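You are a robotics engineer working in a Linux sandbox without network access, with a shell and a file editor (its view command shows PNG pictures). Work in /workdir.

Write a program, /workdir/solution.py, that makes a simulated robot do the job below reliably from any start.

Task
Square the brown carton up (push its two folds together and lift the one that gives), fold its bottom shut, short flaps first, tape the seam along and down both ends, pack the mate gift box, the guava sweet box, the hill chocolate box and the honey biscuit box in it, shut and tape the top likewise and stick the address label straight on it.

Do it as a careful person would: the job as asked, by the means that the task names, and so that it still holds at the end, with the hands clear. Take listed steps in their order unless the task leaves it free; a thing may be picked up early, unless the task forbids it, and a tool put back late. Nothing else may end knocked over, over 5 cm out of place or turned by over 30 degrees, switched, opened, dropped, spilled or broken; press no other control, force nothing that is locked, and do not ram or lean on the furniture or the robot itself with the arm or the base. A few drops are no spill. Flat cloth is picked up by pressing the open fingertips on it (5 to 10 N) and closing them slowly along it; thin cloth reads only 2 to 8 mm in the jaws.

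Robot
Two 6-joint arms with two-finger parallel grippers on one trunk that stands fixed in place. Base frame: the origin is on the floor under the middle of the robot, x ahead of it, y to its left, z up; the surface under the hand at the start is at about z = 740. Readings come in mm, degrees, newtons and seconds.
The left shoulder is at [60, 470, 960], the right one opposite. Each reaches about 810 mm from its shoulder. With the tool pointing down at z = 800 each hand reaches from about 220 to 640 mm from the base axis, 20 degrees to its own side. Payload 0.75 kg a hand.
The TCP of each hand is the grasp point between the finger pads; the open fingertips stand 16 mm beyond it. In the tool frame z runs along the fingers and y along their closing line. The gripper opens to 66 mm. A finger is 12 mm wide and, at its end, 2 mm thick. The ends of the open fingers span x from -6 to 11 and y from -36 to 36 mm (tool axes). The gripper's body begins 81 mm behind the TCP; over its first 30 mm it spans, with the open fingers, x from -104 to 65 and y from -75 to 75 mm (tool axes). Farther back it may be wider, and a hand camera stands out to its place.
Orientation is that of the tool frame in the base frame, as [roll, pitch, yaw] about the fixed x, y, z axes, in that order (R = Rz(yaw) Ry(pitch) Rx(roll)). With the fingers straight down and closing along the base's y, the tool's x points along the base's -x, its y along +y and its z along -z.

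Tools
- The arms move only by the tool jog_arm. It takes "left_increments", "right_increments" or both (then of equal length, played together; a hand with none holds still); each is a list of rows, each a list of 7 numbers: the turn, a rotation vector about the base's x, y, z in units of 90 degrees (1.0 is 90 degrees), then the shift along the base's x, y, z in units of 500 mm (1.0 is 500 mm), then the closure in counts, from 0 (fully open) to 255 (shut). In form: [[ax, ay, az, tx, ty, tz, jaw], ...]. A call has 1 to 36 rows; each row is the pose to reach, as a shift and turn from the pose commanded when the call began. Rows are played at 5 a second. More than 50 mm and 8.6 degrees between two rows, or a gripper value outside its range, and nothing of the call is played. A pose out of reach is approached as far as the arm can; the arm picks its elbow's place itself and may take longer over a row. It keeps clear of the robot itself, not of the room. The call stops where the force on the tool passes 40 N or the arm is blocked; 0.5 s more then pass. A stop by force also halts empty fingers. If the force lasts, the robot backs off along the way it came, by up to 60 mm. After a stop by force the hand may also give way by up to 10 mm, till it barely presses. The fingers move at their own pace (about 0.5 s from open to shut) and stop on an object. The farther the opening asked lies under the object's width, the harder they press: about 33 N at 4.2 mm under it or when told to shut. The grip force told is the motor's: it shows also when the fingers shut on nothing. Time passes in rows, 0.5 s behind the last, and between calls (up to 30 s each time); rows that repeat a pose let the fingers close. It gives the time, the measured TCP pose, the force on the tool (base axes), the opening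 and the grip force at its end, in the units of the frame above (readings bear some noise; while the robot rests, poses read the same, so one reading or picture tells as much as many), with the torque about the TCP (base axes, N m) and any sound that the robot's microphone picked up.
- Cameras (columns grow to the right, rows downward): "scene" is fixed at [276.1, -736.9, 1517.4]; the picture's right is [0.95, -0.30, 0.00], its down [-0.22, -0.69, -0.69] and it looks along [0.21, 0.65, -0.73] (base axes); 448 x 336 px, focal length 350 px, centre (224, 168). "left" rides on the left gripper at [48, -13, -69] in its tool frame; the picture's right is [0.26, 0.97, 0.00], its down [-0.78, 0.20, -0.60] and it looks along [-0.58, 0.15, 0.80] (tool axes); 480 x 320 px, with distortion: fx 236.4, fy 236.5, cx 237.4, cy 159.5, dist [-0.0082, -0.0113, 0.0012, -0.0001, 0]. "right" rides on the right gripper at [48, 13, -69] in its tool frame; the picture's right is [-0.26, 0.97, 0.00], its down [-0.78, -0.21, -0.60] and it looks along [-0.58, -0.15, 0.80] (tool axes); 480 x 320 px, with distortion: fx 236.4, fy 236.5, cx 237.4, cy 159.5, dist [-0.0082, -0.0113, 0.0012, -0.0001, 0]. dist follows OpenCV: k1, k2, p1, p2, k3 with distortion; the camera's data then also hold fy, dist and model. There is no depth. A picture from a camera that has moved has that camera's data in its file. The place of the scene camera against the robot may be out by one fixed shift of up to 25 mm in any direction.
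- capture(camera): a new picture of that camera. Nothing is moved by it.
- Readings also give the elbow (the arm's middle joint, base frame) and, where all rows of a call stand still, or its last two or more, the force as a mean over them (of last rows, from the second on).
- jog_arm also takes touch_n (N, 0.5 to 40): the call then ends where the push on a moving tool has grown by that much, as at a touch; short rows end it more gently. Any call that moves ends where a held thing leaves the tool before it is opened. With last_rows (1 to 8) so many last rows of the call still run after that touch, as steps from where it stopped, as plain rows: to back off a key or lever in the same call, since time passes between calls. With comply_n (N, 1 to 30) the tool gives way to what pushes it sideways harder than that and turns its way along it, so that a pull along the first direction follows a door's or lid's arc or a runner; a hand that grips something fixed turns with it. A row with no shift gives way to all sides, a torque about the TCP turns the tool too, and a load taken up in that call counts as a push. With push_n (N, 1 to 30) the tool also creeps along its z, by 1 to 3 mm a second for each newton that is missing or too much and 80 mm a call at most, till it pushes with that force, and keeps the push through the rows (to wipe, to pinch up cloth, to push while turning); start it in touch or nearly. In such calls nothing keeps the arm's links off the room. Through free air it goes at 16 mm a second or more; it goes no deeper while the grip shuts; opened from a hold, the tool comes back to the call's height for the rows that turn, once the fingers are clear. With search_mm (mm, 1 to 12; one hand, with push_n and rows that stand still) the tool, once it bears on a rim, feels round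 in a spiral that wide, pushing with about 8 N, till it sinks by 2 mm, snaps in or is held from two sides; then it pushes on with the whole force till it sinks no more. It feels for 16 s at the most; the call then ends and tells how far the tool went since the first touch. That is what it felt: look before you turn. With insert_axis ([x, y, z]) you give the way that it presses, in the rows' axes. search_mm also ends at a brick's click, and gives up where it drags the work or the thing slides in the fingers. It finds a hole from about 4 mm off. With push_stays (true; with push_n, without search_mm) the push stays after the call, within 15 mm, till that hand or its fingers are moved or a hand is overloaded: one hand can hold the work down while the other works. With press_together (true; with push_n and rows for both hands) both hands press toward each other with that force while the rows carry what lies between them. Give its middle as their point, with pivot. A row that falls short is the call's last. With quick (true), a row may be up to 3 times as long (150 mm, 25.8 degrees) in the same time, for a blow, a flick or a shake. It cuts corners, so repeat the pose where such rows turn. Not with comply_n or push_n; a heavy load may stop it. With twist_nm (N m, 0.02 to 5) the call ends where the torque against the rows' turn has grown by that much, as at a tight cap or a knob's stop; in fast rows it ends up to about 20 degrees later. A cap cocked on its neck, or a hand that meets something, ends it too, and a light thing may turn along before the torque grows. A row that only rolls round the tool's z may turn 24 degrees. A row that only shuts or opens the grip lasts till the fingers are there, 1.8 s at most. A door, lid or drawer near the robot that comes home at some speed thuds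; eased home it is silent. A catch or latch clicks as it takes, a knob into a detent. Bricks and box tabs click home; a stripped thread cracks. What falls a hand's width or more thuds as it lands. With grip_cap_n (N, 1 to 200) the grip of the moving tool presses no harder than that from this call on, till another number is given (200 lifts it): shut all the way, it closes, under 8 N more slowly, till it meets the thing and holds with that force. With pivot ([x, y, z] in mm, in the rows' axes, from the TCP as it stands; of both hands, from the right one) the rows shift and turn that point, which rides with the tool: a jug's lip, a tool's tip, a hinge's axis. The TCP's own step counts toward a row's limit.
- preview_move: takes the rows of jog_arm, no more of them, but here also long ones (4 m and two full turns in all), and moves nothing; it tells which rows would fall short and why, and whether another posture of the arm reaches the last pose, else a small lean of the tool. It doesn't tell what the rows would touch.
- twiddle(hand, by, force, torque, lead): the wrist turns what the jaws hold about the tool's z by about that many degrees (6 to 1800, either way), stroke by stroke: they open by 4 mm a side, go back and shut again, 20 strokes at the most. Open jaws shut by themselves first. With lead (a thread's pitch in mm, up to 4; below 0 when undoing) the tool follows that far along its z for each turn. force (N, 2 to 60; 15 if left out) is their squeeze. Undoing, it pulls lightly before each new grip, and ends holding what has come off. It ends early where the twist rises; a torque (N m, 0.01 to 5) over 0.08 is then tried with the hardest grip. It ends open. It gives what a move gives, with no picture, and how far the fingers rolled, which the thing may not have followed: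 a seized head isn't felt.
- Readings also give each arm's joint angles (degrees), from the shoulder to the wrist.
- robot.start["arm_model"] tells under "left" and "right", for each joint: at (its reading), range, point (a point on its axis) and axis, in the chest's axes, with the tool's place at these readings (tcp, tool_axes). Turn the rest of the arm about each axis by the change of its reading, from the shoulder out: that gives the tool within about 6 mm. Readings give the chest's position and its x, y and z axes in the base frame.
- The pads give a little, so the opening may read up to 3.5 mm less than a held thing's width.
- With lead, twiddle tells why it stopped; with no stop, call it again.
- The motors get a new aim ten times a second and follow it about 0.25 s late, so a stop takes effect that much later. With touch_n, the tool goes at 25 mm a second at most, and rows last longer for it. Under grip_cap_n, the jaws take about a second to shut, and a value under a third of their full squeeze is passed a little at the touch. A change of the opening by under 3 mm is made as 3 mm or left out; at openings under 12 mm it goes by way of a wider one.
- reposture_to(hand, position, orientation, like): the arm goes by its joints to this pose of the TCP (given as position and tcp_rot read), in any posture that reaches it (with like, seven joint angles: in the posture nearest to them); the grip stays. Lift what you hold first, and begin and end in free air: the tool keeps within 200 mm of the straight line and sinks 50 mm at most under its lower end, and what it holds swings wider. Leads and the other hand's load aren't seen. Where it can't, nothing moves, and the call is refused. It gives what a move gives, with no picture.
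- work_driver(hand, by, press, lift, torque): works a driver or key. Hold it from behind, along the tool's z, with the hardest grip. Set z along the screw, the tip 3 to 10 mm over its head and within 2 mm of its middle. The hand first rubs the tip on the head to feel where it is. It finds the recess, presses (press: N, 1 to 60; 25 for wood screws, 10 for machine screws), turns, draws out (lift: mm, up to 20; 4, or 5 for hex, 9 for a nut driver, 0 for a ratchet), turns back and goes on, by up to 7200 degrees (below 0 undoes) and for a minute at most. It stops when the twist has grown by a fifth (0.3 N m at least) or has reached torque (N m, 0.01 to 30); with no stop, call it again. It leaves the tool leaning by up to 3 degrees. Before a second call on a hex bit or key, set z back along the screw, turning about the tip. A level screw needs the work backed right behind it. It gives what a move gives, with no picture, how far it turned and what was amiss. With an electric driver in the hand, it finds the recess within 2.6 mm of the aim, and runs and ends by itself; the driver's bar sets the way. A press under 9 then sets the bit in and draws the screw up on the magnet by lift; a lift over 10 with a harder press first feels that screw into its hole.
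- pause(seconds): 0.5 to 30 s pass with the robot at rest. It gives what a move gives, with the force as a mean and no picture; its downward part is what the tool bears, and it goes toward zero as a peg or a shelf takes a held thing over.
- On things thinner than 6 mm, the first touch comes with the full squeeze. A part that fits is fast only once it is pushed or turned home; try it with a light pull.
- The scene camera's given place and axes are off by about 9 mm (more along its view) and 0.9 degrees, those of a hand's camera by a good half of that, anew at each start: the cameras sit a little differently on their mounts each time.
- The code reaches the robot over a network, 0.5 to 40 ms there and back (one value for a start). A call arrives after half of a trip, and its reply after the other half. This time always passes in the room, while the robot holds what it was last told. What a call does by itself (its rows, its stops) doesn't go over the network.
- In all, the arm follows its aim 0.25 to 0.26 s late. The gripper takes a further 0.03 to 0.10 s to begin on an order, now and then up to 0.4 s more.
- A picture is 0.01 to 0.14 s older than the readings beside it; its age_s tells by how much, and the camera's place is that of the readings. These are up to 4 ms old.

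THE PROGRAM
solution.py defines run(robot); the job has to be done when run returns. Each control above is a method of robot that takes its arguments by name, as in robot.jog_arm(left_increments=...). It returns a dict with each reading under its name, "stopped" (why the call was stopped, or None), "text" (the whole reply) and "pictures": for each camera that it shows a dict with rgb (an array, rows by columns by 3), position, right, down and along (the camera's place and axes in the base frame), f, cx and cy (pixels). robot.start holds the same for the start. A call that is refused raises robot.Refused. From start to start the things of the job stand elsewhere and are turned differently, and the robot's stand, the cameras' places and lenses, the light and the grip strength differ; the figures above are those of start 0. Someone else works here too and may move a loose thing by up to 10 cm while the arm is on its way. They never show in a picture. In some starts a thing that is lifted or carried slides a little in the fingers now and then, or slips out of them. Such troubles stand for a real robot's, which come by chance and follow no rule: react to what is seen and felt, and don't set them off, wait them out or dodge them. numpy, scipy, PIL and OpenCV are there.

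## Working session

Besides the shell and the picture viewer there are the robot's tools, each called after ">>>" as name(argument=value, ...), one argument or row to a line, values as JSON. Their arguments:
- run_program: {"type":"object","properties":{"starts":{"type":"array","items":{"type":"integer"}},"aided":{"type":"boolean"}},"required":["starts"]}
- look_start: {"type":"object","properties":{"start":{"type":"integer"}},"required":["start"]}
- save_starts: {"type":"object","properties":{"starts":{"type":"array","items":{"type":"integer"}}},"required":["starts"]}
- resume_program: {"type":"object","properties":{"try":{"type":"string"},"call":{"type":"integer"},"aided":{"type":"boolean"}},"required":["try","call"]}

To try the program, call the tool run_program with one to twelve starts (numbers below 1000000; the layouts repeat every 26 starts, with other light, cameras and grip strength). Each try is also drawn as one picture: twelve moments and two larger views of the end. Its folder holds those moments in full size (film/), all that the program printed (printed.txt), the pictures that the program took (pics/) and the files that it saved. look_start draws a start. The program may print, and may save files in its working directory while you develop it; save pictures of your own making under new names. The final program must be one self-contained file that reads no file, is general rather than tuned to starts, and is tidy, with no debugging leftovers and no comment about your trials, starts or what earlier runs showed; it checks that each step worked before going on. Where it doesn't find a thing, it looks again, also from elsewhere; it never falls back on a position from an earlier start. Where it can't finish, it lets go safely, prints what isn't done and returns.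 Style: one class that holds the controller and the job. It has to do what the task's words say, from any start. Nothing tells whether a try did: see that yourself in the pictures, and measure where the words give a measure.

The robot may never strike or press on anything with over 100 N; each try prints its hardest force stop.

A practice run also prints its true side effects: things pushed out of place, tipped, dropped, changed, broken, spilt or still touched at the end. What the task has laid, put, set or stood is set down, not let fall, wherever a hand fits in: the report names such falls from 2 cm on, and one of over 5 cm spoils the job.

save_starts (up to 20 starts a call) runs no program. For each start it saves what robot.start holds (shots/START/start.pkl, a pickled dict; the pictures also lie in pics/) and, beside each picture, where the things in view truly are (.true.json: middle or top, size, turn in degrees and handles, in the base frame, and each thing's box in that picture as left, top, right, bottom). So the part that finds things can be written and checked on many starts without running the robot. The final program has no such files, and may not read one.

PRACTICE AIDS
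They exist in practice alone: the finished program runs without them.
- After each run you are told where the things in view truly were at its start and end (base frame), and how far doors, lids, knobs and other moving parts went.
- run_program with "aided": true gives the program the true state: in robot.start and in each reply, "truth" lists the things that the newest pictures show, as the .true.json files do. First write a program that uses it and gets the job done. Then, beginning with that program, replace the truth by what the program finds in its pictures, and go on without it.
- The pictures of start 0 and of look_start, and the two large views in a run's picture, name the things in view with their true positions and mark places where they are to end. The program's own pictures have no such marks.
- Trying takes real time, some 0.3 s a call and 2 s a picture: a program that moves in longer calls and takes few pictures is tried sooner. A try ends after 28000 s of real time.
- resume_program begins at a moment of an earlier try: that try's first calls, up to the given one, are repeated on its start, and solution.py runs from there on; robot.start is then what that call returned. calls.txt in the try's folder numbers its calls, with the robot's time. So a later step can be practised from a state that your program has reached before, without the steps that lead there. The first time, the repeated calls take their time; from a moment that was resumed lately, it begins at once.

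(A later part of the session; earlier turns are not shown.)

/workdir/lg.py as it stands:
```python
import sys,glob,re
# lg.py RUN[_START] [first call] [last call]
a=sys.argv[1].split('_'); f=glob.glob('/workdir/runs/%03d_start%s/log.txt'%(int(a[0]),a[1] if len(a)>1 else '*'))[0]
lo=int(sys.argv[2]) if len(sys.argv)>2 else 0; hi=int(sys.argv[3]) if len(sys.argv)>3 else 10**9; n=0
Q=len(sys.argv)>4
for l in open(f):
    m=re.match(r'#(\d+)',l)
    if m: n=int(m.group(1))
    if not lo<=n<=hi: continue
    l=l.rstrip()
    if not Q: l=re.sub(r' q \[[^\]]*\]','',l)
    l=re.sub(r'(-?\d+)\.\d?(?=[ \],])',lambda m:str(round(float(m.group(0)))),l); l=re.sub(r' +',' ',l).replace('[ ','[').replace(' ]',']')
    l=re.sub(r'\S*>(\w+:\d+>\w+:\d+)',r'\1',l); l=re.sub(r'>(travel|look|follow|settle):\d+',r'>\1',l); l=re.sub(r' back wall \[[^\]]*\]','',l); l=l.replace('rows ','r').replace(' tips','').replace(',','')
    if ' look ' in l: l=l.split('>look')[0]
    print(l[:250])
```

>>> resume_program(
  try="084_start0",
  call=123,
  aided=true,
)

```text
start 0: the program ran to its end; ended at 222 s after 44 calls; force stops 0; side effects: parcel gun is still touched; picture: runs/085_start0/film.png
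truly, at the start (base frame, mm): brown carton middle [420.0, -165.0, 742.0], turned -90.0 degrees; mate gift box middle [330.0, 25.0, 760.0], turned 0.0 degrees; brown carton inside top [375.0, -165.0, 828.0], turned -90.0 degrees; guava sweet box middle [326.0, 167.0, 757.0], turned 131.0 degrees; hill chocolate box middle [481.0, 93.0, 753.0], turned -162.0 degrees; honey biscuit box middle [497.0, 194.0, 760.0], turned -89.0 degrees; address label middle [590.0, 80.0, 815.0], turned -90.0 degrees; brown carton left bottom flap middle [330.0, -130.0, 749.0], turned to 0.0 degrees (shut 90.0, open 0.0); brown carton front bottom flap middle [326.0, -165.0, 742.0], turned to 0.0 degrees (shut 90.0, open 0.0); brown carton left wall middle [420.0, -130.0, 749.0], turned to 2.0 degrees (shut 90.0, open 0.0); label feeder middle [616.0, 80.0, 777.0], turned -90.0 degrees; brown carton back bottom flap middle [326.0, -335.0, 752.0], turned to 0.0 degrees (shut 90.0, open 0.0); brown carton left top flap middle [510.0, -130.0, 749.0], turned to 0.0 degrees (shut 90.0, open 0.0); brown carton front top flap middle [514.0, -165.0, 742.0], turned to 0.0 degrees (shut 90.0, open 0.0); brown carton back wall middle [420.0, -335.0, 752.0], turned to 178.0 degrees (shut 90.0, open 0.0); brown carton right bottom flap middle [330.0, -370.0, 745.0], turned to -0.0 degrees (shut 90.0, open 0.0)
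truly, at the end (base frame, mm): brown carton middle [409.0, -12.0, 876.0], turned 155.0 degrees; mate gift box middle [621.0, 207.0, 760.0], turned -180.0 degrees; brown carton inside top [373.0, -91.0, 921.0], turned 155.0 degrees; guava sweet box middle [300.0, 163.0, 757.0], turned 90.0 degrees; hill chocolate box middle [376.0, 255.0, 753.0], turned -60.0 degrees; honey biscuit box middle [497.0, 194.0, 760.0], turned -89.0 degrees; address label middle [590.0, 80.0, 815.0], turned -90.0 degrees; red tape gun middle [135.0, -89.0, 1133.0], turned -26.0 degrees; brown carton right wall middle [259.0, -39.0, 876.0], turned to 87.7 degrees (shut 90.0, open 0.0); brown carton right bottom flap middle [298.0, -59.0, 923.0], turned to 90.0 degrees (shut 90.0, open 0.0); brown carton front bottom flap middle [391.0, -52.0, 927.0], turned to 90.2 degrees (shut 90.0, open 0.0); brown carton right top flap middle [259.0, -39.0, 787.0], turned to -0.0 degrees (shut 90.0, open 0.0); brown carton back bottom flap middle [349.0, -128.0, 927.0], turned to 90.2 degrees (shut 90.0, open 0.0); brown carton front top flap middle [409.0, -13.0, 783.0], turned to 1.3 degrees (shut 90.0, open 0.0); brown carton back wall middle [331.0, -167.0, 876.0], turned to 92.3 degrees (shut 90.0, open 0.0); brown carton left bottom flap middle [442.0, -121.0, 923.0], turned to 90.0 degrees (shut 90.0, open 0.0)
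truly, parts that move: brown carton left bottom flap turns from 90 (shut) to 0 (open) degrees: 0 at the start, -0.1 to 102.8 on the way, 90 at the end; brown carton front bottom flap turns from 90 (shut) to 0 (open) degrees: 0 at the start, -2.6 to 90.3 on the way, 90.2 at the end; brown carton left wall turns from 90 (shut) to 0 (open) degrees: 2 at the start, 2 to 91.4 on the way, 87.7 at the end; brown carton back bottom flap turns from 90 (shut) to 0 (open) degrees: 0 at the start, -2.3 to 90.3 on the way, 90.2 at the end; brown carton left top flap turns from 90 (shut) to 0 (open) degrees: 0 at the start, 0 to 0 on the way, -0 at the end; brown carton front top flap turns from 90 (shut) to 0 (open) degrees: 0 at the start, -0.6 to 2.9 on the way, 1.3 at the end; brown carton back wall turns from 90 (shut) to 0 (open) degrees: 178 at the start, 88.6 to 178 on the way, 92.3 at the end; brown carton right bottom flap turns from 90 (shut) to 0 (open) degrees: -0 at the start, -0.5 to 103.3 on the way, 90 at the end
== step 8 tape the bottom: call 123, sim 159, wall 0
FAILED at call 167 teps[k][0],link.n,j.now['time_s'],time.time()-t0)); steps[k][1]()
                                                                                                                        ~~~~~~~~~~~^^
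  File "solution.py", line 25, in tape
    self.repose(LEFT,watching(LEFT,m-200*a+190*b+90*Z,m-122*a-30*Z),False); self.peek('left')
    ~~~~~~~~~~~^^^^^^^^^^^^^^^^^^^^^^^^^^^^^^^^^^^^^^^^^^^^^^^^^^^^^^^^^^^
  File "/workdir/job.py", line 483, in repose
    self.travel({hand: [pose]})
    ~~~~~~~~~~~^^^^^^^^^^^^^^^^
  File "/workdir/job.py", line 461, in travel
    raise RuntimeError(f'the {hand} hand does not reach {pose[0].round()}')
RuntimeError: the left hand does not reach [596. -62. 971.]
```

```bash
cd /workdir; python3 lg.py 085 130 300 | sed 's/ bbf.*rw [0-9]*//'
```

```text
#130 t170 take_gun:1244 r5 | r [399 -630 917] lag [4 0 9] F [0 -1 -8] w 21.7
 T front [409 -12 876] 155 90 roller [-421 -400 -57] tilt 22 read [-422 -400 -52] 20
#131 t176 travel:471 r26 | r [527 -214 1135] lag [-1 0 10] F [-9 -4 -10] w 21.7
 T front [409 -12 876] 155 90 roller [-173 -60 19] tilt 87 read [-172 -63 20] 87
#132 t179 travel:471 r12 | l [312 -61 1001] lag [2 0 3] F [-1 6 -1] w 65.7
 T front [409 -12 876] 155 90 roller [-173 -59 19] tilt 87 read [-172 -62 20] 87
#133 t181 r7 | l [312 -66 934] lag [1 5 -16] F [-2 0 12] w 64.7
 T front [409 -13 876] 155 90 roller [-172 -59 19] tilt 87 read [-172 -62 20] 87
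#134 t182 r5 | r [535 -153 1059] lag [1 1 11] F [10 4 -1] w 21.7
 T front [409 -13 876] 155 90 roller [-154 0 -58] tilt 87 read [-153 -4 -56] 87
 P135 front [409 -13 876] 155 90 roller [-154 0 -58] tilt 87 read [-153 -4 -56] 87
#136 t184 r5 | r [512 -147 1058] lag [-8 10 13] F [14 3 -2] w 21.7
 T front [409 -13 876] 155 90 roller [-135 -4 -60] tilt 85 read [-134 -9 -58] 85
#137 t185 r3 | r [510 -147 1081] lag [-9 11 15] F [3 -1 -7] w 21.7
 T front [409 -13 876] 155 90 roller [-136 -7 -37] tilt 84 read [-134 -10 -35] 85
#138 t186 r3 | r [501 -141 1105] lag [-10 10 16] F [4 -1 -9] w 21.7
 T front [409 -13 876] 155 90 roller [-135 -6 -13] tilt 81 read [-133 -8 -12] 82
 P139 front [409 -13 876] 155 90 roller [-135 -6 -13] tilt 81 read [-133 -8 -12] 82
#140 t188 r4 | r [472 -127 1120] lag [-10 10 9] F [10 3 1] w 22 ['heard: rip']
 T front [409 -13 876] 155 90 roller [-132 -4 3] tilt 72 read [-128 -7 5] 73
#141 t189 r5 | r [440 -113 1115] lag [-15 12 7] F [12 4 1] w 21.8
 T front [409 -13 876] 155 90 roller [-131 -6 5] tilt 62 read [-122 -8 5] 65
#142 t191 r6 | r [377 -77 1112] lag [-2 0 0] F [5 6 3] w 22 ['heard: rip']
 T front [409 -12 876] 155 90 roller [-82 3 12] tilt 54 read [-72 2 9] 57
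 P143 front [409 -12 876] 155 90 roller [-82 3 12] tilt 54 read [-72 2 9] 57
#144 t192 r1 | r [377 -77 1112] lag [0 0 0] F [-1 0 0] w 22.0
 T front [409 -12 876] 155 90 roller [-82 3 12] tilt 54 read [-72 2 9] 57
#145 t196 r18 | l [382 -14 960] lag [-1 -1 4] F [1 -1 2] w 55.6
 T front [409 -11 876] 155 90 roller [-82 2 12] tilt 54 read [-72 2 9] 58
#146 t197 r4 | l [382 -21 936] lag [-1 5 -19] F [0 -2 14] w 55.6
 T front [409 -13 876] 155 90 roller [-81 4 11] tilt 55 read [-72 3 9] 58
#147 t200 r11 | r [250 -18 1095] lag [-1 0 0] F [0 -6 0] w 22 ['heard: rip rip']
 T front [409 -13 876] 155 90 roller [30 3 12] tilt 44 read [39 2 7] 48
#148 t202 r8 | r [158 25 1074] lag [-1 0 1] F [2 -6 -2] w 22 ['heard: rip rip']
 T front [409 -12 876] 155 90 roller [107 4 11] tilt 34 read [114 1 6] 37
 P149 front [409 -12 876] 155 90 roller [107 4 11] tilt 34 read [114 1 6] 37
#150 t203 r5 | r [126 37 1054] lag [2 1 9] F [3 -8 -5] w 21.7
 T front [409 -12 876] 155 90 roller [140 -3 -8] tilt 34 read [140 -3 -5] 34
#151 t204 r1 | r [122 40 1050] lag [1 1 9] F [2 -7 -5] w 21.7
 T front [409 -12 876] 155 90 roller [144 -1 -12] tilt 34 read [143 -3 -8] 33
#152 t205 r3 | r [129 35 1043] lag [8 -1 12] F [-5 10 -4] w 21.7
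 T front [409 -13 876] 155 90 roller [137 0 -19] tilt 34 read [134 -2 -15] 33
#153 t206 r2 | r [132 32 1040] lag [15 -2 12] F [-7 11 -4] w 21.8
 T front [409 -13 876] 155 90 roller [138 0 -27] tilt 36 read [131 -2 -19] 33
#154 t207 r3 | r [133 31 1023] lag [14 -1 8] F [-4 2 -1] w 22 ['heard: rip']
 T front [409 -13 876] 155 90 roller [136 -1 -44] tilt 36 read [131 -1 -37] 34
#155 t208 r3 | r [133 30 1005] lag [14 0 8] F [-4 3 -1] w 21.8
 T front [409 -13 876] 155 90 roller [137 -1 -64] tilt 36 read [130 -1 -55] 34
 P156 front [409 -13 876] 155 90 roller [137 -1 -64] tilt 36 read [130 -1 -55] 34
#157 t210 r5 | r [157 22 1024] lag [12 -3 12] F [-5 10 -5] w 21.8
 T front [409 -13 876] 155 90 roller [138 0 -64] tilt 46 read [129 0 -56] 43
#158 t211 r3 | r [173 17 1038] lag [4 -1 12] F [-1 1 -6] w 22 ['heard: snap']
 T front [409 -13 876] 155 90 roller [138 -2 -60] tilt 53 read [131 -3 -54] 50
#159 t212 r2 | r [172 17 1044] lag [2 0 12] F [-1 2 -8] w 21.8
 T front [409 -13 876] 155 90 roller [152 -1 -60] tilt 57 read [144 -3 -54] 54
#160 t213 r2 | r [168 19 1049] lag [0 0 12] F [0 0 -8] w 21.8
 T front [409 -13 876] 155 90 roller [163 -2 -58] tilt 59 read [154 -3 -52] 56
#161 t214 r3 | r [162 22 1061] lag [0 0 13] F [1 1 -8] w 21.8
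 T front [409 -13 876] 155 90 roller [175 -2 -48] tilt 61 read [167 -3 -42] 58
#162 t215 r5 | r [151 26 1095] lag [2 0 9] F [1 -8 -7] w 21.8
 T front [409 -13 876] 155 90 roller [186 -2 -14] tilt 61 read [179 -3 -9] 58
#163 t218 r9 | r [150 28 1155] lag [2 -1 8] F [1 -7 -8] w 21.8
 T front [409 -13 876] 155 90 roller [188 -1 46] tilt 61 read [181 -2 51] 58
#164 t219 r4 | r [107 -62 1165] lag [4 -2 9] F [-1 8 -1] w 21.8
 T front [409 -13 876] 155 90 roller [190 -100 57] tilt 61 read [181 -101 61] 58
#165 t220 r3 | l [383 -14 985] lag [-1 -2 4] F [0 0 -3] w 55.6
 T front [409 -12 876] 155 90 roller [187 -101 56] tilt 60 read [180 -103 61] 58
#166 t222 repose:483>travel r4 | l [253 44 948] lag [1 0 3] F [4 -5 0] w 65.7
 T front [409 -12 876] 155 90 roller [187 -101 56] tilt 60 read [180 -103 61] 58
 P167 front [409 -12 876] 155 90 roller [187 -101 56] tilt 60 read [180 -103 61] 58
FAILED at call 167 teps[k][0]link.nj.now['time_s']time.time()-t0)); steps[k][1]()
 ~~~~~~~~~~~^^
 File "solution.py" line 25 in tape
 self.repose(LEFTwatching(LEFTm-200*a+190*b+90*Zm-122*a-30*Z)False); self.peek('left')
 ~~~~~~~~~~~^^^^^^^^^^^^^^^^^^^^^^^^^^^^^^^^^^^^^^^^^^^^^^^^^^^^^^^^^^^
 File "/workdir/job.py" line 483 in repose
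 self.travel({hand: [pose]})
 ~~~~~~~~~~~^^^^^^^^^^^^^^^^
 File "/workdir/job.py" line 461 in travel
 raise RuntimeError(f'the {hand} hand does not reach {pose[0].round()}')
RuntimeError: the left hand does not reach [596 -62 971]
```

```bash
cd /workdir; ls; wc -l src/*; cat solution.py
```

```text
__pycache__
build.sh
calib.py
calib2.py
calib3.py
calres.pkl
calres2.pkl
cam.py
colst.py
colst2.py
crop.py
dev.py
devrun.py
dry.py
fric.py
fric2.py
fric3.py
grip_view.py
job.py
kin.py
lg.py
mall.sh
mock.py
mont.py
ovl.py
pics
runs
sag.py
sag2.py
shots
solution.py
src
start0
stiff.py
t_cal.py
tr.py
view
vis.py
vv.py
vw.py
  267 src/a_head.py
  230 src/b_move.py
  156 src/c_see.py
  263 src/d_start.py
  197 src/e_open.py
   91 src/f_flaps.py
   96 src/g_tape.py
   64 src/h_pack.py
   51 src/i_label.py
   19 src/z_tail.py
 1434 total
import sys; sys.path.insert(0,'/workdir')
from devrun import *
class T(Dev):
    def tape(self):
        R=lambda *w,**k: self.go(RIGHT,*(self.rolling(*a) for a in w),**k)
        self.take_gun()
        self.travel({RIGHT: [self.rolling(-175, 30, 86, -60)]}, step=50, swing=10)
        self.travel({LEFT: [self.astride(75)]})
        self.go(LEFT, self.astride(40), self.astride(-12), step=15)
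        R((-160,-10,86),(-158,-45,86)); self.peek()
        R((-122,-45,86),step=10,hold=1)
        R((-122,-20,85),step=10); R((-121,4,82),step=10); self.peek()
        R((-114,13,74),step=10,swing=4); R((-100,11,66),step=10,swing=4); R((-70,8,58),step=10,swing=4); self.peek()
        self.go(RIGHT, shifted(self.goal[RIGHT], -self.lag(RIGHT) * (.7, .7, 0)))
        self.go(LEFT, self.astride(15), shifted(self.astride(40), 40 * self.frame()[2]), self.beside_seam(35), swing=8)
        self.go(LEFT, self.beside_seam(-12), step=12)
        R((-30,7,54),(40,6,48),step=14,swing=4); R((115,6,38),step=14,swing=4); self.peek()
        for a in (135,6,33),(138,4,32),(122,0,32),(112,-4,32),(112,-24,32),(112,-42,32): R(a,step=7,swing=4)
        self.peek()
        for a in (112,-42,42),(125,-42,50),(140,-42,54),(152,-40,56),(165,-30,58),(175,0,58),(175,60,58): R(a,step=7,swing=4)
        R((175,70,58,-100))
        self.go(LEFT,self.beside_seam(60))
        m,a,b=self.frame()
        self.repose(LEFT,watching(LEFT,m+230*a+130*b+60*Z,m+122*a-30*Z),False); self.peek('left')
        self.repose(LEFT,watching(LEFT,m-200*a+190*b+90*Z,m-122*a-30*Z),False); self.peek('left')
        self.travel({LEFT:[self.beside_seam(45)]}); self.go(LEFT,self.beside_seam(-12),step=12)
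        log('A: pressed, tilt rising')
        R((-100,70,45,-40),(-100,35,45,-40)); R((-100,6,45,-40),(-70,6,45,-40),step=12)
        for k,t in enumerate((55,62,69,76,83,90)): R((-60+12*k,6,t,-40),step=7,swing=4)
        self.peek()
        log('B: floating')
        R((20,6,50,-40),step=10,swing=6)
        for k in range(6): R((32+12*k,28,50,-40),step=7,swing=4)
        self.peek()
def run(robot): main(robot,src=84,first=8,last=8,cls=T)
```

```bash
cd /workdir; cat src/a_head.py src/b_move.py
```

```text
"""Makes up, packs, tapes and labels a carton with two arms.

Lengths are in mm and angles in degrees. A pose is (TCP position, tool axes, opening).
The carton's own axes are `along` its seam, toward the robot, and `across` it, toward the left.
"""
import itertools
import re
from types import SimpleNamespace

import cv2
import numpy as np
from scipy.spatial.transform import Rotation

X, Y, Z = np.eye(3)
HANDS = LEFT, RIGHT = 'left', 'right'
SIDE = {LEFT: -1, RIGHT: 1}

# The robot.
SHOULDER = {LEFT: np.array([60.0, 470, 960]), RIGHT: np.array([60.0, -470, 960])}
UPPER_ARM, ELBOW_CRANK, FOREARM, WRIST, REACH = 305.9, 11.31, 300.0, 199.7, 590.0
JOINT_LOW = np.array([-175, -104, 33, -175, -105, -175])
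JOINT_HIGH = np.array([175, 70, 178, 175, 126, 175])
OPEN, FINGERTIP = 66.0, 16.0
STICTION = np.array([.2, .15, .4, .12, .12, .2])
# Spread of an arm's faults: joint zeros, place of the arm, place and turn of its camera.
FAULT_SPREAD = np.array([1, .4, .4, 3, 1.5, 3, 3, 3, 3, 3.5, 3.5, 3.5, .5, .5, .5])
EDGE_NOISE, CELL = 2.0, 4

# The things.
TABLE = 740.0
HALF_LENGTH, HALF_WIDTH, WALL, FLAP = 122.0, 87.0, 101.0, 86.0
BOXES = {'mate gift box': ('green', (105, 55, 40)), 'guava sweet box': ('red', (90, 54, 34)),
         'hill chocolate box': ('purple', (100, 48, 26)), 'honey biscuit box': ('yellow', (85, 55, 40))}
LABEL, LABEL_HEIGHT = (114, 76), 75
HANDLE, HUB, ROLLER = np.array([-52, -17, 0.0]), np.array([37, 10.5, 0]), np.array([141.5, -50.5, 0])
GUN_HULL = np.array([(x, y, z) for x, y in ((153, -58), (60, -48), (-153, -28), (-153, -6), (-5, 45), (37, 63), (80, 45)) for z in (-29, 29)])
# Where both arms reach the carton well, as (x, y, yaw of `across`).
BOTTOM_SPOT, TURN_SPOT, PACK_SPOT, TOP_SPOT = (372, -90, 67), (375, -60, 85), (360, -25, 85), (392, -90, 67)
# For each box: its place along the seam, the tool's lean toward the robot, and where along the box it is held.
STACKS = {'mate gift box': (-52, 30, 0), 'hill chocolate box': (-52, 30, 0),
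          'guava sweet box': (60, -3, -18), 'honey biscuit box': (60, -3, -18)}
# Colours as log(red / green) and log(blue / green), less those of the table.
TINTS = [('table', 0, 0), ('table', .07, -.09), ('table', -.05, .07), ('grey', .17, .22), ('grey', .1, .36),
         ('green', -.27, -.2), ('red', 1.1, .27), ('red', .75, .27), ('purple', .48, .68),
         ('yellow', .3, -.5), ('yellow', .5, -.7), ('card', .38, -.06), ('card', .53, -.2),
         ('orange', .8, -.15), ('orange', .8, -.55)]


def vec(*parts):
    return np.array(parts, float)


def norm(v):
    return float(np.linalg.norm(v))


def unit(v):
    return v / (norm(v) + 1e-12)


def wrap(angle, period=360):
    return (angle + period / 2) % period - period / 2


def sin(angle):
    return np.sin(np.radians(angle))


def cos(angle):
    return np.cos(np.radians(angle))


def heading(yaw):
    return vec(cos(yaw), sin(yaw), 0)


def yaw_of(v):
    return np.degrees(np.arctan2(v[1], v[0]))


def turn(rotation_vector):
    return cv2.Rodrigues(np.radians(rotation_vector))[0]


def turn_of(matrix):
    return Rotation.from_matrix(matrix).as_rotvec(degrees=True)


def axes(z, x):
    """Tool axes with the fingers along z and the camera's side toward x."""
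    z = unit(z)
    y = unit(np.cross(z, x))
    return np.column_stack([np.cross(y, z), y, z])


def leaning(camera_side, *leans):
    """Axes of a tool that points down and leans by each (direction, angle)."""
    return axes(-Z - sum(way * sin(angle) / cos(angle) for way, angle in leans), camera_side)


def tips_at(point, tool, opening, side=0):
    """The pose with the fingertips' middle (or, by `side`, one fingertip) at a point."""
    return point - tool @ vec(0, side * opening / 2, FINGERTIP), tool, opening


def shifted(pose, shift=0, opening=None):
    return pose[0] + shift, pose[1], pose[2] if opening is None else opening


def backed(pose, distance, opening=None):
    return shifted(pose, -distance * pose[1][:, 2], opening)


def raised(pose):
    return shifted(backed(pose, 25), 35 * Z)


def between(a, b, share):
    return a[0] + (b[0] - a[0]) * share, turn(turn_of(b[1] @ a[1].T) * share) @ a[1], b[2]


def steps(a, b, step, swing):
    return max(norm(b[0] - a[0]) / step, norm(turn_of(b[1] @ a[1].T)) / swing)


def watching(hand, eye, target, roll=0, opening=OPEN):
    """The pose from which a hand's camera sees a target just clear of the fingertips."""
    tool = axes(target - eye, (SHOULDER[hand] - eye) * (1, 1, 0) - 400 * Z) @ turn(Z * roll) @ turn(Y * 22)
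    return eye - tool @ vec(48, 13 * SIDE[hand], -69), tool, opening


def forward(hand, q):
    """TCP, tool axes and elbow at these joint angles."""
    side = SIDE[hand]
    upper = turn(Z * side * q[0]) @ turn(Y * (q[1] + ELBOW_CRANK))
    lower = upper @ turn(Y * (q[2] - ELBOW_CRANK))
    tool = lower @ turn(Z * side * q[3]) @ turn(Y * q[4]) @ turn(Z * side * q[5])
    elbow = SHOULDER[hand] + upper[:, 2] * UPPER_ARM
    return elbow + lower[:, 2] * FOREARM + tool[:, 2] * WRIST, tool, elbow


def inverse(hand, pose, flipped=False):
    """Joint angles for a pose; the arm is stretched toward one that is out of reach."""
    side = SIDE[hand]
    wrist = pose[0] - pose[1][:, 2] * WRIST - SHOULDER[hand]
    bend = np.degrees(np.arccos(np.clip((wrist @ wrist - UPPER_ARM ** 2 - FOREARM ** 2)
                                        / (2 * UPPER_ARM * FOREARM), -1, 1)))
    lean = yaw_of((wrist[2], norm(wrist[:2]))) - yaw_of((UPPER_ARM + FOREARM * cos(bend), FOREARM * sin(bend)))
    m = (turn(Z * yaw_of(wrist)) @ turn(Y * (lean + bend))).T @ pose[1]
    roll, pitch, spin = yaw_of(m[:, 2]), np.degrees(np.arccos(np.clip(m[2, 2], -1, 1))), yaw_of((-m[2, 0], m[2, 1]))
    if flipped:
        roll, pitch, spin = wrap(roll + 180), -pitch, wrap(spin + 180)
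    return vec(side * yaw_of(wrist), lean - ELBOW_CRANK, bend + ELBOW_CRANK, side * roll, pitch, side * spin)


def nudged(hand, pose, q, change):
    """A pose after a small change of its joint angles `q`."""
    (a, a_tool, _), (b, b_tool, _) = forward(hand, q), forward(hand, q + change)
    return pose[0] + b - a, b_tool @ a_tool.T @ pose[1], pose[2]


def sag(q):
    """How far the joints give under the arm's own weight."""
    return vec(0, sin(q[1] + ELBOW_CRANK) + .43 * sin(q[1] + q[2]), .62 * sin(q[1] + q[2]), 0, 0, 0)


def leeway(hand, pose, flipped=False):
    """Degrees between a pose and the nearest joint limit; below zero it is out of reach."""
    q = inverse(hand, pose, flipped)
    spare = REACH - norm(pose[0] - pose[1][:, 2] * WRIST - SHOULDER[hand])
    return min((q - JOINT_LOW).min(), (JOINT_HIGH - q).min(), spare / 2)


def hull(opening):
    """Points on the outside of the gripper, in tool axes."""
    points = [(x * (6 + .4 * min(d, 57)), y * (opening / 2 + 2 + .5 * min(d, 57)), d)
              for d in (0, 15, 30, 52, 75) for x in (-1, 1) for y in (-1, 1)]
    points += itertools.product((-22, 22), (-75, -38, 0, 38, 75), (92, 121))
    points += itertools.product((-122, -85, -50), (-25, 25), (109, 156))
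    points += itertools.product((42, 65), (-22, 22), (83, 110))
    points += itertools.product((-30, 30), (-30, 30), (160, 200, 240))
    return np.array(points) * (1, 1, -1) + Z * FINGERTIP


def block(foot, yaw, size):
    """An upright block as (middle, axes, half size)."""
    return vec(*foot) + Z * size[2] / 2, turn(Z * yaw), vec(*size) / 2


def clearance(points, blocks):
    """Least distance from points to blocks, negative inside."""
    return min((np.abs((points - middle) @ frame) - half).max(1).min() for middle, frame, half in blocks)


def quad(corner, a, b):
    return np.array([corner, corner + a, corner + a + b, corner + b])


def plate(middle, a, b):
    return quad(middle - a / 2 - b / 2, a, b)


def faces(middle, frame, half):
    """The top and the sides of a block."""
    a, b, c = (frame * half).T
    return np.array([plate(middle + c, 2 * a, 2 * b)] + [plate(middle + s * u, 2 * v, 2 * c)
                                                         for u, v in ((a, b), (b, a)) for s in (-1, 1)])


def flat_shape(x, y, yaw):
    """The flat carton, by the middle of its left fold and the way to the right one."""
    fold, u, w = vec(x, y, TABLE), heading(yaw), heading(yaw + 90)
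    sheets = (2, 170, 267, 10.5), (170, 410, 275, 13), (2, 240, 274, 3), (240, 410, 267, 6)
    return np.array([plate(fold + u * (a + b) / 2 + Z * z, u * (b - a), w * width) for a, b, width, z in sheets])


def tube_shape(x, y, yaw, angle):
    """The opened carton on its side, given like the flat one, with the angle at its right foot."""
    u, w = heading(yaw), heading(yaw + 90)
    foot, floor, wall = vec(x, y, TABLE + 2), u * 2 * HALF_LENGTH, (u * cos(angle) + Z * sin(angle)) * 2 * HALF_WIDTH
    return np.array([plate(foot + floor / 2 + k * (wall + 2 * Z), floor, w * 275) for k in (0, 1)]
                    + [plate(foot + wall / 2 + k * floor + (4 * k - 2) * u, wall, w * 267) for k in (0, 1)])


def carton_shape(rim, x, y, yaw, shear, near, far, back, front):
    """The standing carton, with its flaps folded in by the four angles."""
    a, b, quads = heading(yaw + 90) * (HALF_LENGTH + 1.5), heading(yaw + shear) * (HALF_WIDTH + 1.5), []
    for out, side, top, angle in (a, b, rim - 4, near), (-a, b, rim - 4, far), (b, a, rim, back), (-b, a, rim, front):
        inward = unit(np.cross(np.cross(out, side), side))
        quads.append(quad(vec(x, y, TABLE) + out - side, 2 * side, Z * (top - TABLE)))
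        width = side - 3 * unit(side)
        quads.append(quad(vec(x, y, top) + out - width, 2 * width, FLAP * (Z * cos(angle) + inward * sin(angle))))
    return np.array(quads)


def gun_shape(origin, frame):
    """The red parts of the tape gun: its handle and the hub of the roll."""
    rim = [HUB + 36 * heading(a) + 27 * Z for a in range(0, 360, 20)]
    hub = [[HUB + 27 * Z, rim[k - 2], rim[k - 1], rim[k]] for k in range(0, 18, 2)]
    return np.vstack([faces(vec(-93, -17, 0), np.eye(3), vec(60, 11, 15)), hub]) @ frame.T + origin


def outline(quads, shape):
    """Points on the outline of quads in a picture, as (face, edge, share of it, outward normal)."""
    sides = np.roll(quads, -1, 1) - quads
    length = np.linalg.norm(sides, axis=2)
    counts = np.clip(length // 5, 1, 60).astype(int).ravel()
    face, edge = np.divmod(np.repeat(np.arange(len(counts)), counts), 4)
    share = np.concatenate([(np.arange(n) + .5) / n for n in counts])
    point = quads[face, edge] + share[:, None] * sides[face, edge]
    normal = sides[face, edge][:, ::-1] * (1, -1) / (length[face, edge, None] + 1e-9)

    def covered(p):
        offset = p[:, None, None] - quads
        cross = sides[..., 0] * offset[..., 1] - sides[..., 1] * offset[..., 0]
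        return ((cross > 0).all(2) | (cross < 0).all(2)).any(1)

    ahead, behind = covered(point + .4 * normal), covered(point - .4 * normal)
    keep = (ahead != behind) & (point > 5).all(1) & (point < vec(shape[1], shape[0]) - 6).all(1)
    return face[keep], edge[keep], share[keep], (normal * np.where(ahead, -1, 1)[:, None])[keep]


def sample(image, pixels):
    pixels = pixels.astype(np.float32)
    return cv2.remap(image, pixels[..., 0], pixels[..., 1], cv2.INTER_LINEAR)


class CartonJob:
    """The controller and the job. A step that cannot be done raises RuntimeError."""

    def __init__(self, robot):
        self.robot, self.now = robot, robot.start
        self.fault = {h: np.zeros(15) for h in HANDS}
        self.goal, self.lead, self.aim, self.command, self.drift = {}, {}, {}, {}, {}
        for hand in HANDS:
            self.take_up(hand, self.unsagged(hand))
        self.load = {h: np.zeros((0, 3)) for h in HANDS}
        self.table_tint = {h: vec(-.18, -.22) for h in HANDS}
        self.cells = np.stack(np.broadcast_arrays(*np.mgrid[140:800:CELL, -820:520:CELL], TABLE), -1)
        self.obstacles = {'table': block((400, 0, TABLE - 100), 0, (2000, 3000, 100)),
                          'stand': block((0, 0, 0), 0, (380, 1300, 833))}
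        self.floor = self.tabletop = self.keep_free = self.flat = self.tube = self.carton = self.gun = self.gun_grip = self.label = None
        self.boxes, self.packed, self.heard, self.unsure, self.owed = {}, [], '', set(), {}

    # Moving

    def joints(self, hand):
        return np.delete(self.now[hand + '_joint angles'], 2)

    def read(self, hand):
        """The pose that the motors tell."""
        tool = Rotation.from_euler('xyz', self.now[hand + '_tcp_rot'], degrees=True).as_matrix()
        return vec(*self.now[hand + '_position']), tool, self.now[hand + '_grip_width']

    def unsagged(self, hand):
        """The command that would hold the hand where it is."""
        return nudged(hand, self.read(hand), self.joints(hand), -sag(self.joints(hand)))

    def flipped(self, hand):
        return self.joints(hand)[4] < 0

    def corrected(self, hand, pose, sign, flipped=None):
        """Turns a motor pose into the true one (sign 1), or a true one into the motors' (sign -1)."""
        fault = sign * self.fault[hand]
        q = inverse(hand, pose, self.flipped(hand) if flipped is None else flipped)
        return shifted(nudged(hand, pose, q, fault[:6]), fault[6:9])

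    def pose(self, hand):
        return self.corrected(hand, self.read(hand), 1)

    def tips(self, hand, side=0):
        position, tool, opening = self.pose(hand)
        return position + tool @ vec(0, side * opening / 2, FINGERTIP)

    def lag(self, hand):
        return self.goal[hand][0] - self.pose(hand)[0]

    def force(self, hand):
        return vec(*self.now.get(hand + '_mean force', self.now[hand + '_force']))

    def holds(self, hand, width, play=5):
        return abs(self.read(hand)[2] + 1 - width) < play

    def take_up(self, hand, command):
        """Starts afresh from the pose that the robot holds as its command."""
        q = inverse(hand, command, self.flipped(hand))
        self.command[hand], self.aim[hand] = command, nudged(hand, command, q, sag(q))
        self.goal[hand], self.drift[hand] = self.corrected(hand, self.aim[hand], 1), (q + sag(q), np.zeros(6))
        self.drop_lead(hand)

    def commanded(self, hand, aim):
        """The pose to command so that the joints, which sag and stick, come to a motor pose."""
        q, (last, drift) = inverse(hand, aim, self.flipped(hand)), self.drift[hand]
        drift = np.clip(drift + (q - last) / .15, -1, 1)
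        self.aim[hand], self.drift[hand] = aim, (q, drift)
        return nudged(hand, aim, q, (STICTION + vec(0, sag(q)[1] / 2, 0, 0, 0, 0)) * drift - sag(q))

    def send(self, rows, **options):
        """Plays rows of motor poses. Returns why it stopped: None, 'touch', 'slip' or 'jam'."""
        pace = 3 if 'quick' in options else 1
        queue = [{h: self.commanded(h, r[min(k, len(r) - 1)]) for h, r in rows.items()} for k in range(max(map(len, rows.values())))]
        while queue:
            part, done, queue, self.owed = [self.command], [], [self.owed | row for row in queue], {}
            for k, row in enumerate(queue):
                count = 1 + int(max(steps(part[-1][h], row[h], 49 * pace, 8.4 * pace) for h in row))
                part, done = part + [{h: between(part[-1][h], row[h], (n + 1) / count) for h in row} for n in range(count)], done + [k] * count
            increments = {h + '_increments': [np.r_[turn_of(r[h][1] @ part[0][h][1].T) / 90, (r[h][0] - part[0][h][0]) / 500,
                                                    np.clip(255 * (1 - r[h][2] / OPEN), 0, 255)].tolist()
                                              for r in part[1:37]] for h in queue[0]}
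            self.now = self.robot.jog_arm(**increments, **options)
            self.heard += ' '.join(re.findall('heard:.*', self.now['text']))
            why = self.now['stopped']
            if not why:
                self.command = self.command | part[:37][-1]
                queue = queue[done[36]:] if len(done) > 36 else []
                continue
            number = re.search(r'row (\d+)', why)
            k = int(np.clip(int(number.group(1)) if number else 1, 1, len(done)))
            self.owed = {h: queue[0].get(h, self.command[h]) for h in HANDS if h not in rows}
            self.command = self.command | part[k]
            for hand in HANDS:
                self.command[hand] = shifted(self.unsagged(hand), 0, self.command[hand][2])
                self.unsure.add(hand)
            if 'held thing' in why and not any(len(self.load[h]) for h in HANDS):
                queue = queue[done[k - 1] + 1:] or queue[-1:]
                continue
            for hand in rows:
                self.take_up(hand, self.command[hand])
            return 'touch' if 'as was asked' in why else 'slip' if 'held thing' in why else 'jam'
        return None

    def move(self, ways, step=30, swing=7, hold=0, **options):
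        """Takes the hands in straight lines, and together, through their lists of poses."""
        rows, last = {h: [] for h in ways}, dict(self.aim)
        for poses in zip(*ways.values()):
            aims = {h: self.corrected(h, (p[0] + self.lead[h][0], self.lead[h][1] @ p[1], p[2]), -1)
                    for h, p in zip(ways, poses)}
            count = max(1, int(np.ceil(max(steps(last[h], aims[h], step, swing) for h in ways))))
            for h in ways:
                rows[h] += [between(last[h], aims[h], (k + 1) / count) for k in range(count)]
            last = aims
        self.goal.update({h: way[-1] for h, way in ways.items()})
        return self.send({h: r + r[-1:] * hold for h, r in rows.items()}, **options)

    def go(self, hand, *poses, **options):
        return self.move({hand: poses}, **options)

    def grip(self, hands, opening, **options):
        self.goal.update({h: shifted(self.goal[h], 0, opening) for h in hands})
        return self.send({h: [shifted(self.aim[h], 0, opening)] for h in hands}, **options)

    def correct_lead(self, hand, gain=1.0, limit=45):
        shift, twist = self.lead[hand]
        shift = shift + gain * self.lag(hand)
        miss = turn_of(self.goal[hand][1] @ self.pose(hand)[1].T)
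        self.lead[hand] = unit(shift) * min(norm(shift), limit), turn(miss * (gain == 1)) @ twist

    def settle(self, hands, tolerance=2.5, tries=2):
        """Makes up for the soft joints until the hands stand at their goals."""
        for _ in range(tries):
            if max(norm(self.lag(h)) for h in hands) < tolerance:
                return
            for h in hands:
                self.correct_lead(h)
            self.move({h: [self.goal[h]] for h in hands})

    def follow(self, ways, gain=.6, limit=30):
        """Leads the hands through poses against a load, pose by pose. Returns whether they got through."""
        for poses in zip(*ways.values()):
            stop = self.move({h: [p] for h, p in zip(ways, poses)}, step=12)
            if stop == 'jam' or max(norm(self.force(h)) for h in ways) > limit:
                return False
            for h in ways:
                self.correct_lead(h, gain)
        return True

    def drop_lead(self, *hands):
        self.lead.update({h: (np.zeros(3), np.eye(3)) for h in hands})

    def body(self, hand, pose):
        """Points on the gripper, its load and the underside of the forearm."""
        forearm = np.linspace(pose[0] - pose[1][:, 2] * WRIST, forward(hand, inverse(hand, pose))[2], 5) - 30 * Z
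        return np.vstack([np.vstack([hull(pose[2]), self.load[hand]]) @ pose[1].T + pose[0], forearm])

    def blocks(self, *without):
        return [b for name, b in self.obstacles.items() if name not in without]

    def route(self, hand, start, end, opening, blocks):
        """Joint angles along a free way between two sets of them, lifted as little as needed."""
        def lifted(q, angle):
            up = forward(hand, q - vec(0, angle, 0, 0, 0, 0))
            pose = up[0] + (forward(hand, q)[1] - up[1])[:, 2] * WRIST, forward(hand, q)[1]
            return np.clip(inverse(hand, pose, q[4] < 0), JOINT_LOW, JOINT_HIGH)

        best = None
        for rise, fall in (0, 0), (10, 0), (0, 10), (10, 10), (20, 8), (8, 20), (20, 20), (32, 15), (15, 32), (35, 35):
            knots = [start] + [lifted(q, a) for q, a in ((start, rise), (end, fall)) if a] + [end]
            way = np.vstack([start] + [np.linspace(a, b, 2 + int(np.abs(b - a).max() / 3))[1:]
                                       for a, b in zip(knots, knots[1:])])
            poses = [(*forward(hand, q)[:2], opening) for q in way]
            gaps = np.array([clearance(self.body(hand, p), blocks) for p in poses])
            gone = np.cumsum([0] + [norm(a[0] - b[0]) for a, b in zip(poses, poses[1:])])
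            spare = (gaps - np.minimum(22, np.minimum(gaps[0] + gone / 8, gaps[-1] + (gone[-1] - gone) / 8))).min()
            if best is None or spare > best[0] + 2:
                best = spare, way
            if spare > -4:
                break
        return best[1]

    def travel(self, ways, step=75, swing=16, hold=1):
        """Takes the hands quickly by their joints through lists of poses, round what is in the way."""
        rows = {}
        for hand, way in ways.items():
            blocks, flipped = self.blocks(), self.flipped(hand)
            for other in set(HANDS) - set(ways):
                position, tool, _ = self.pose(other)
                blocks.append((position + tool @ vec(-20, 0, -140), tool, vec(95, 70, 70)))
            last, poses, q = self.aim[hand], [], inverse(hand, self.aim[hand], flipped)
            for pose in way:
                if leeway(hand, pose, flipped) < -8:
                    raise RuntimeError(f'the {hand} hand does not reach {pose[0].round()}')
                route = self.route(hand, q, inverse(hand, self.corrected(hand, pose, -1), flipped), pose[2], blocks)
                fine = [(*forward(hand, a + (b - a) * k / 3)[:2], pose[2]) for a, b in zip(route, route[1:]) for k in (1, 2, 3)]
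                for this, following in zip(fine, fine[1:] + [None]):
                    if following is None or steps(last, following, step, swing) > 1:
                        poses.append(last := this)
                q = route[-1]
            rows[hand] = poses + poses[-1:] * hold
            self.goal[hand] = way[-1]
        self.drop_lead(*ways)
        stop = self.send(rows, quick=True)
        if stop == 'jam':
            raise RuntimeError('an arm was stopped on its way')
        for hand in self.unsure & set(ways) if hold and not stop else ():
            (position, tool, opening), aim, read = self.command[hand], self.aim[hand], self.read(hand)
            self.command[hand] = position + read[0] - aim[0], read[1] @ aim[1].T @ tool, opening
            self.unsure.remove(hand)
        return stop

    def repose(self, hand, pose, flipped):
        """Goes to a pose in free air, with the wrist bent the other way if need be."""
        if flipped == self.flipped(hand):
            self.travel({hand: [pose]})
            return
        aim = shifted(self.corrected(hand, pose, -1, flipped), 0, self.aim[hand][2])
        self.now = self.robot.reposture_to(
            hand=hand, position=aim[0].tolist(), like=np.insert(inverse(hand, aim, flipped), 2, 0).tolist(),
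            orientation=Rotation.from_matrix(aim[1]).as_euler('xyz', degrees=True).tolist())
        if self.now['stopped']:
            raise RuntimeError('an arm was stopped on its way')
        self.take_up(hand, aim)
        self.unsure.discard(hand)
        self.owed.pop(hand, None)

    def resting(self, hand):
        return watching(hand, vec(300, -SIDE[hand] * 330 - 70, 1180), vec(345, -90, 845))
```

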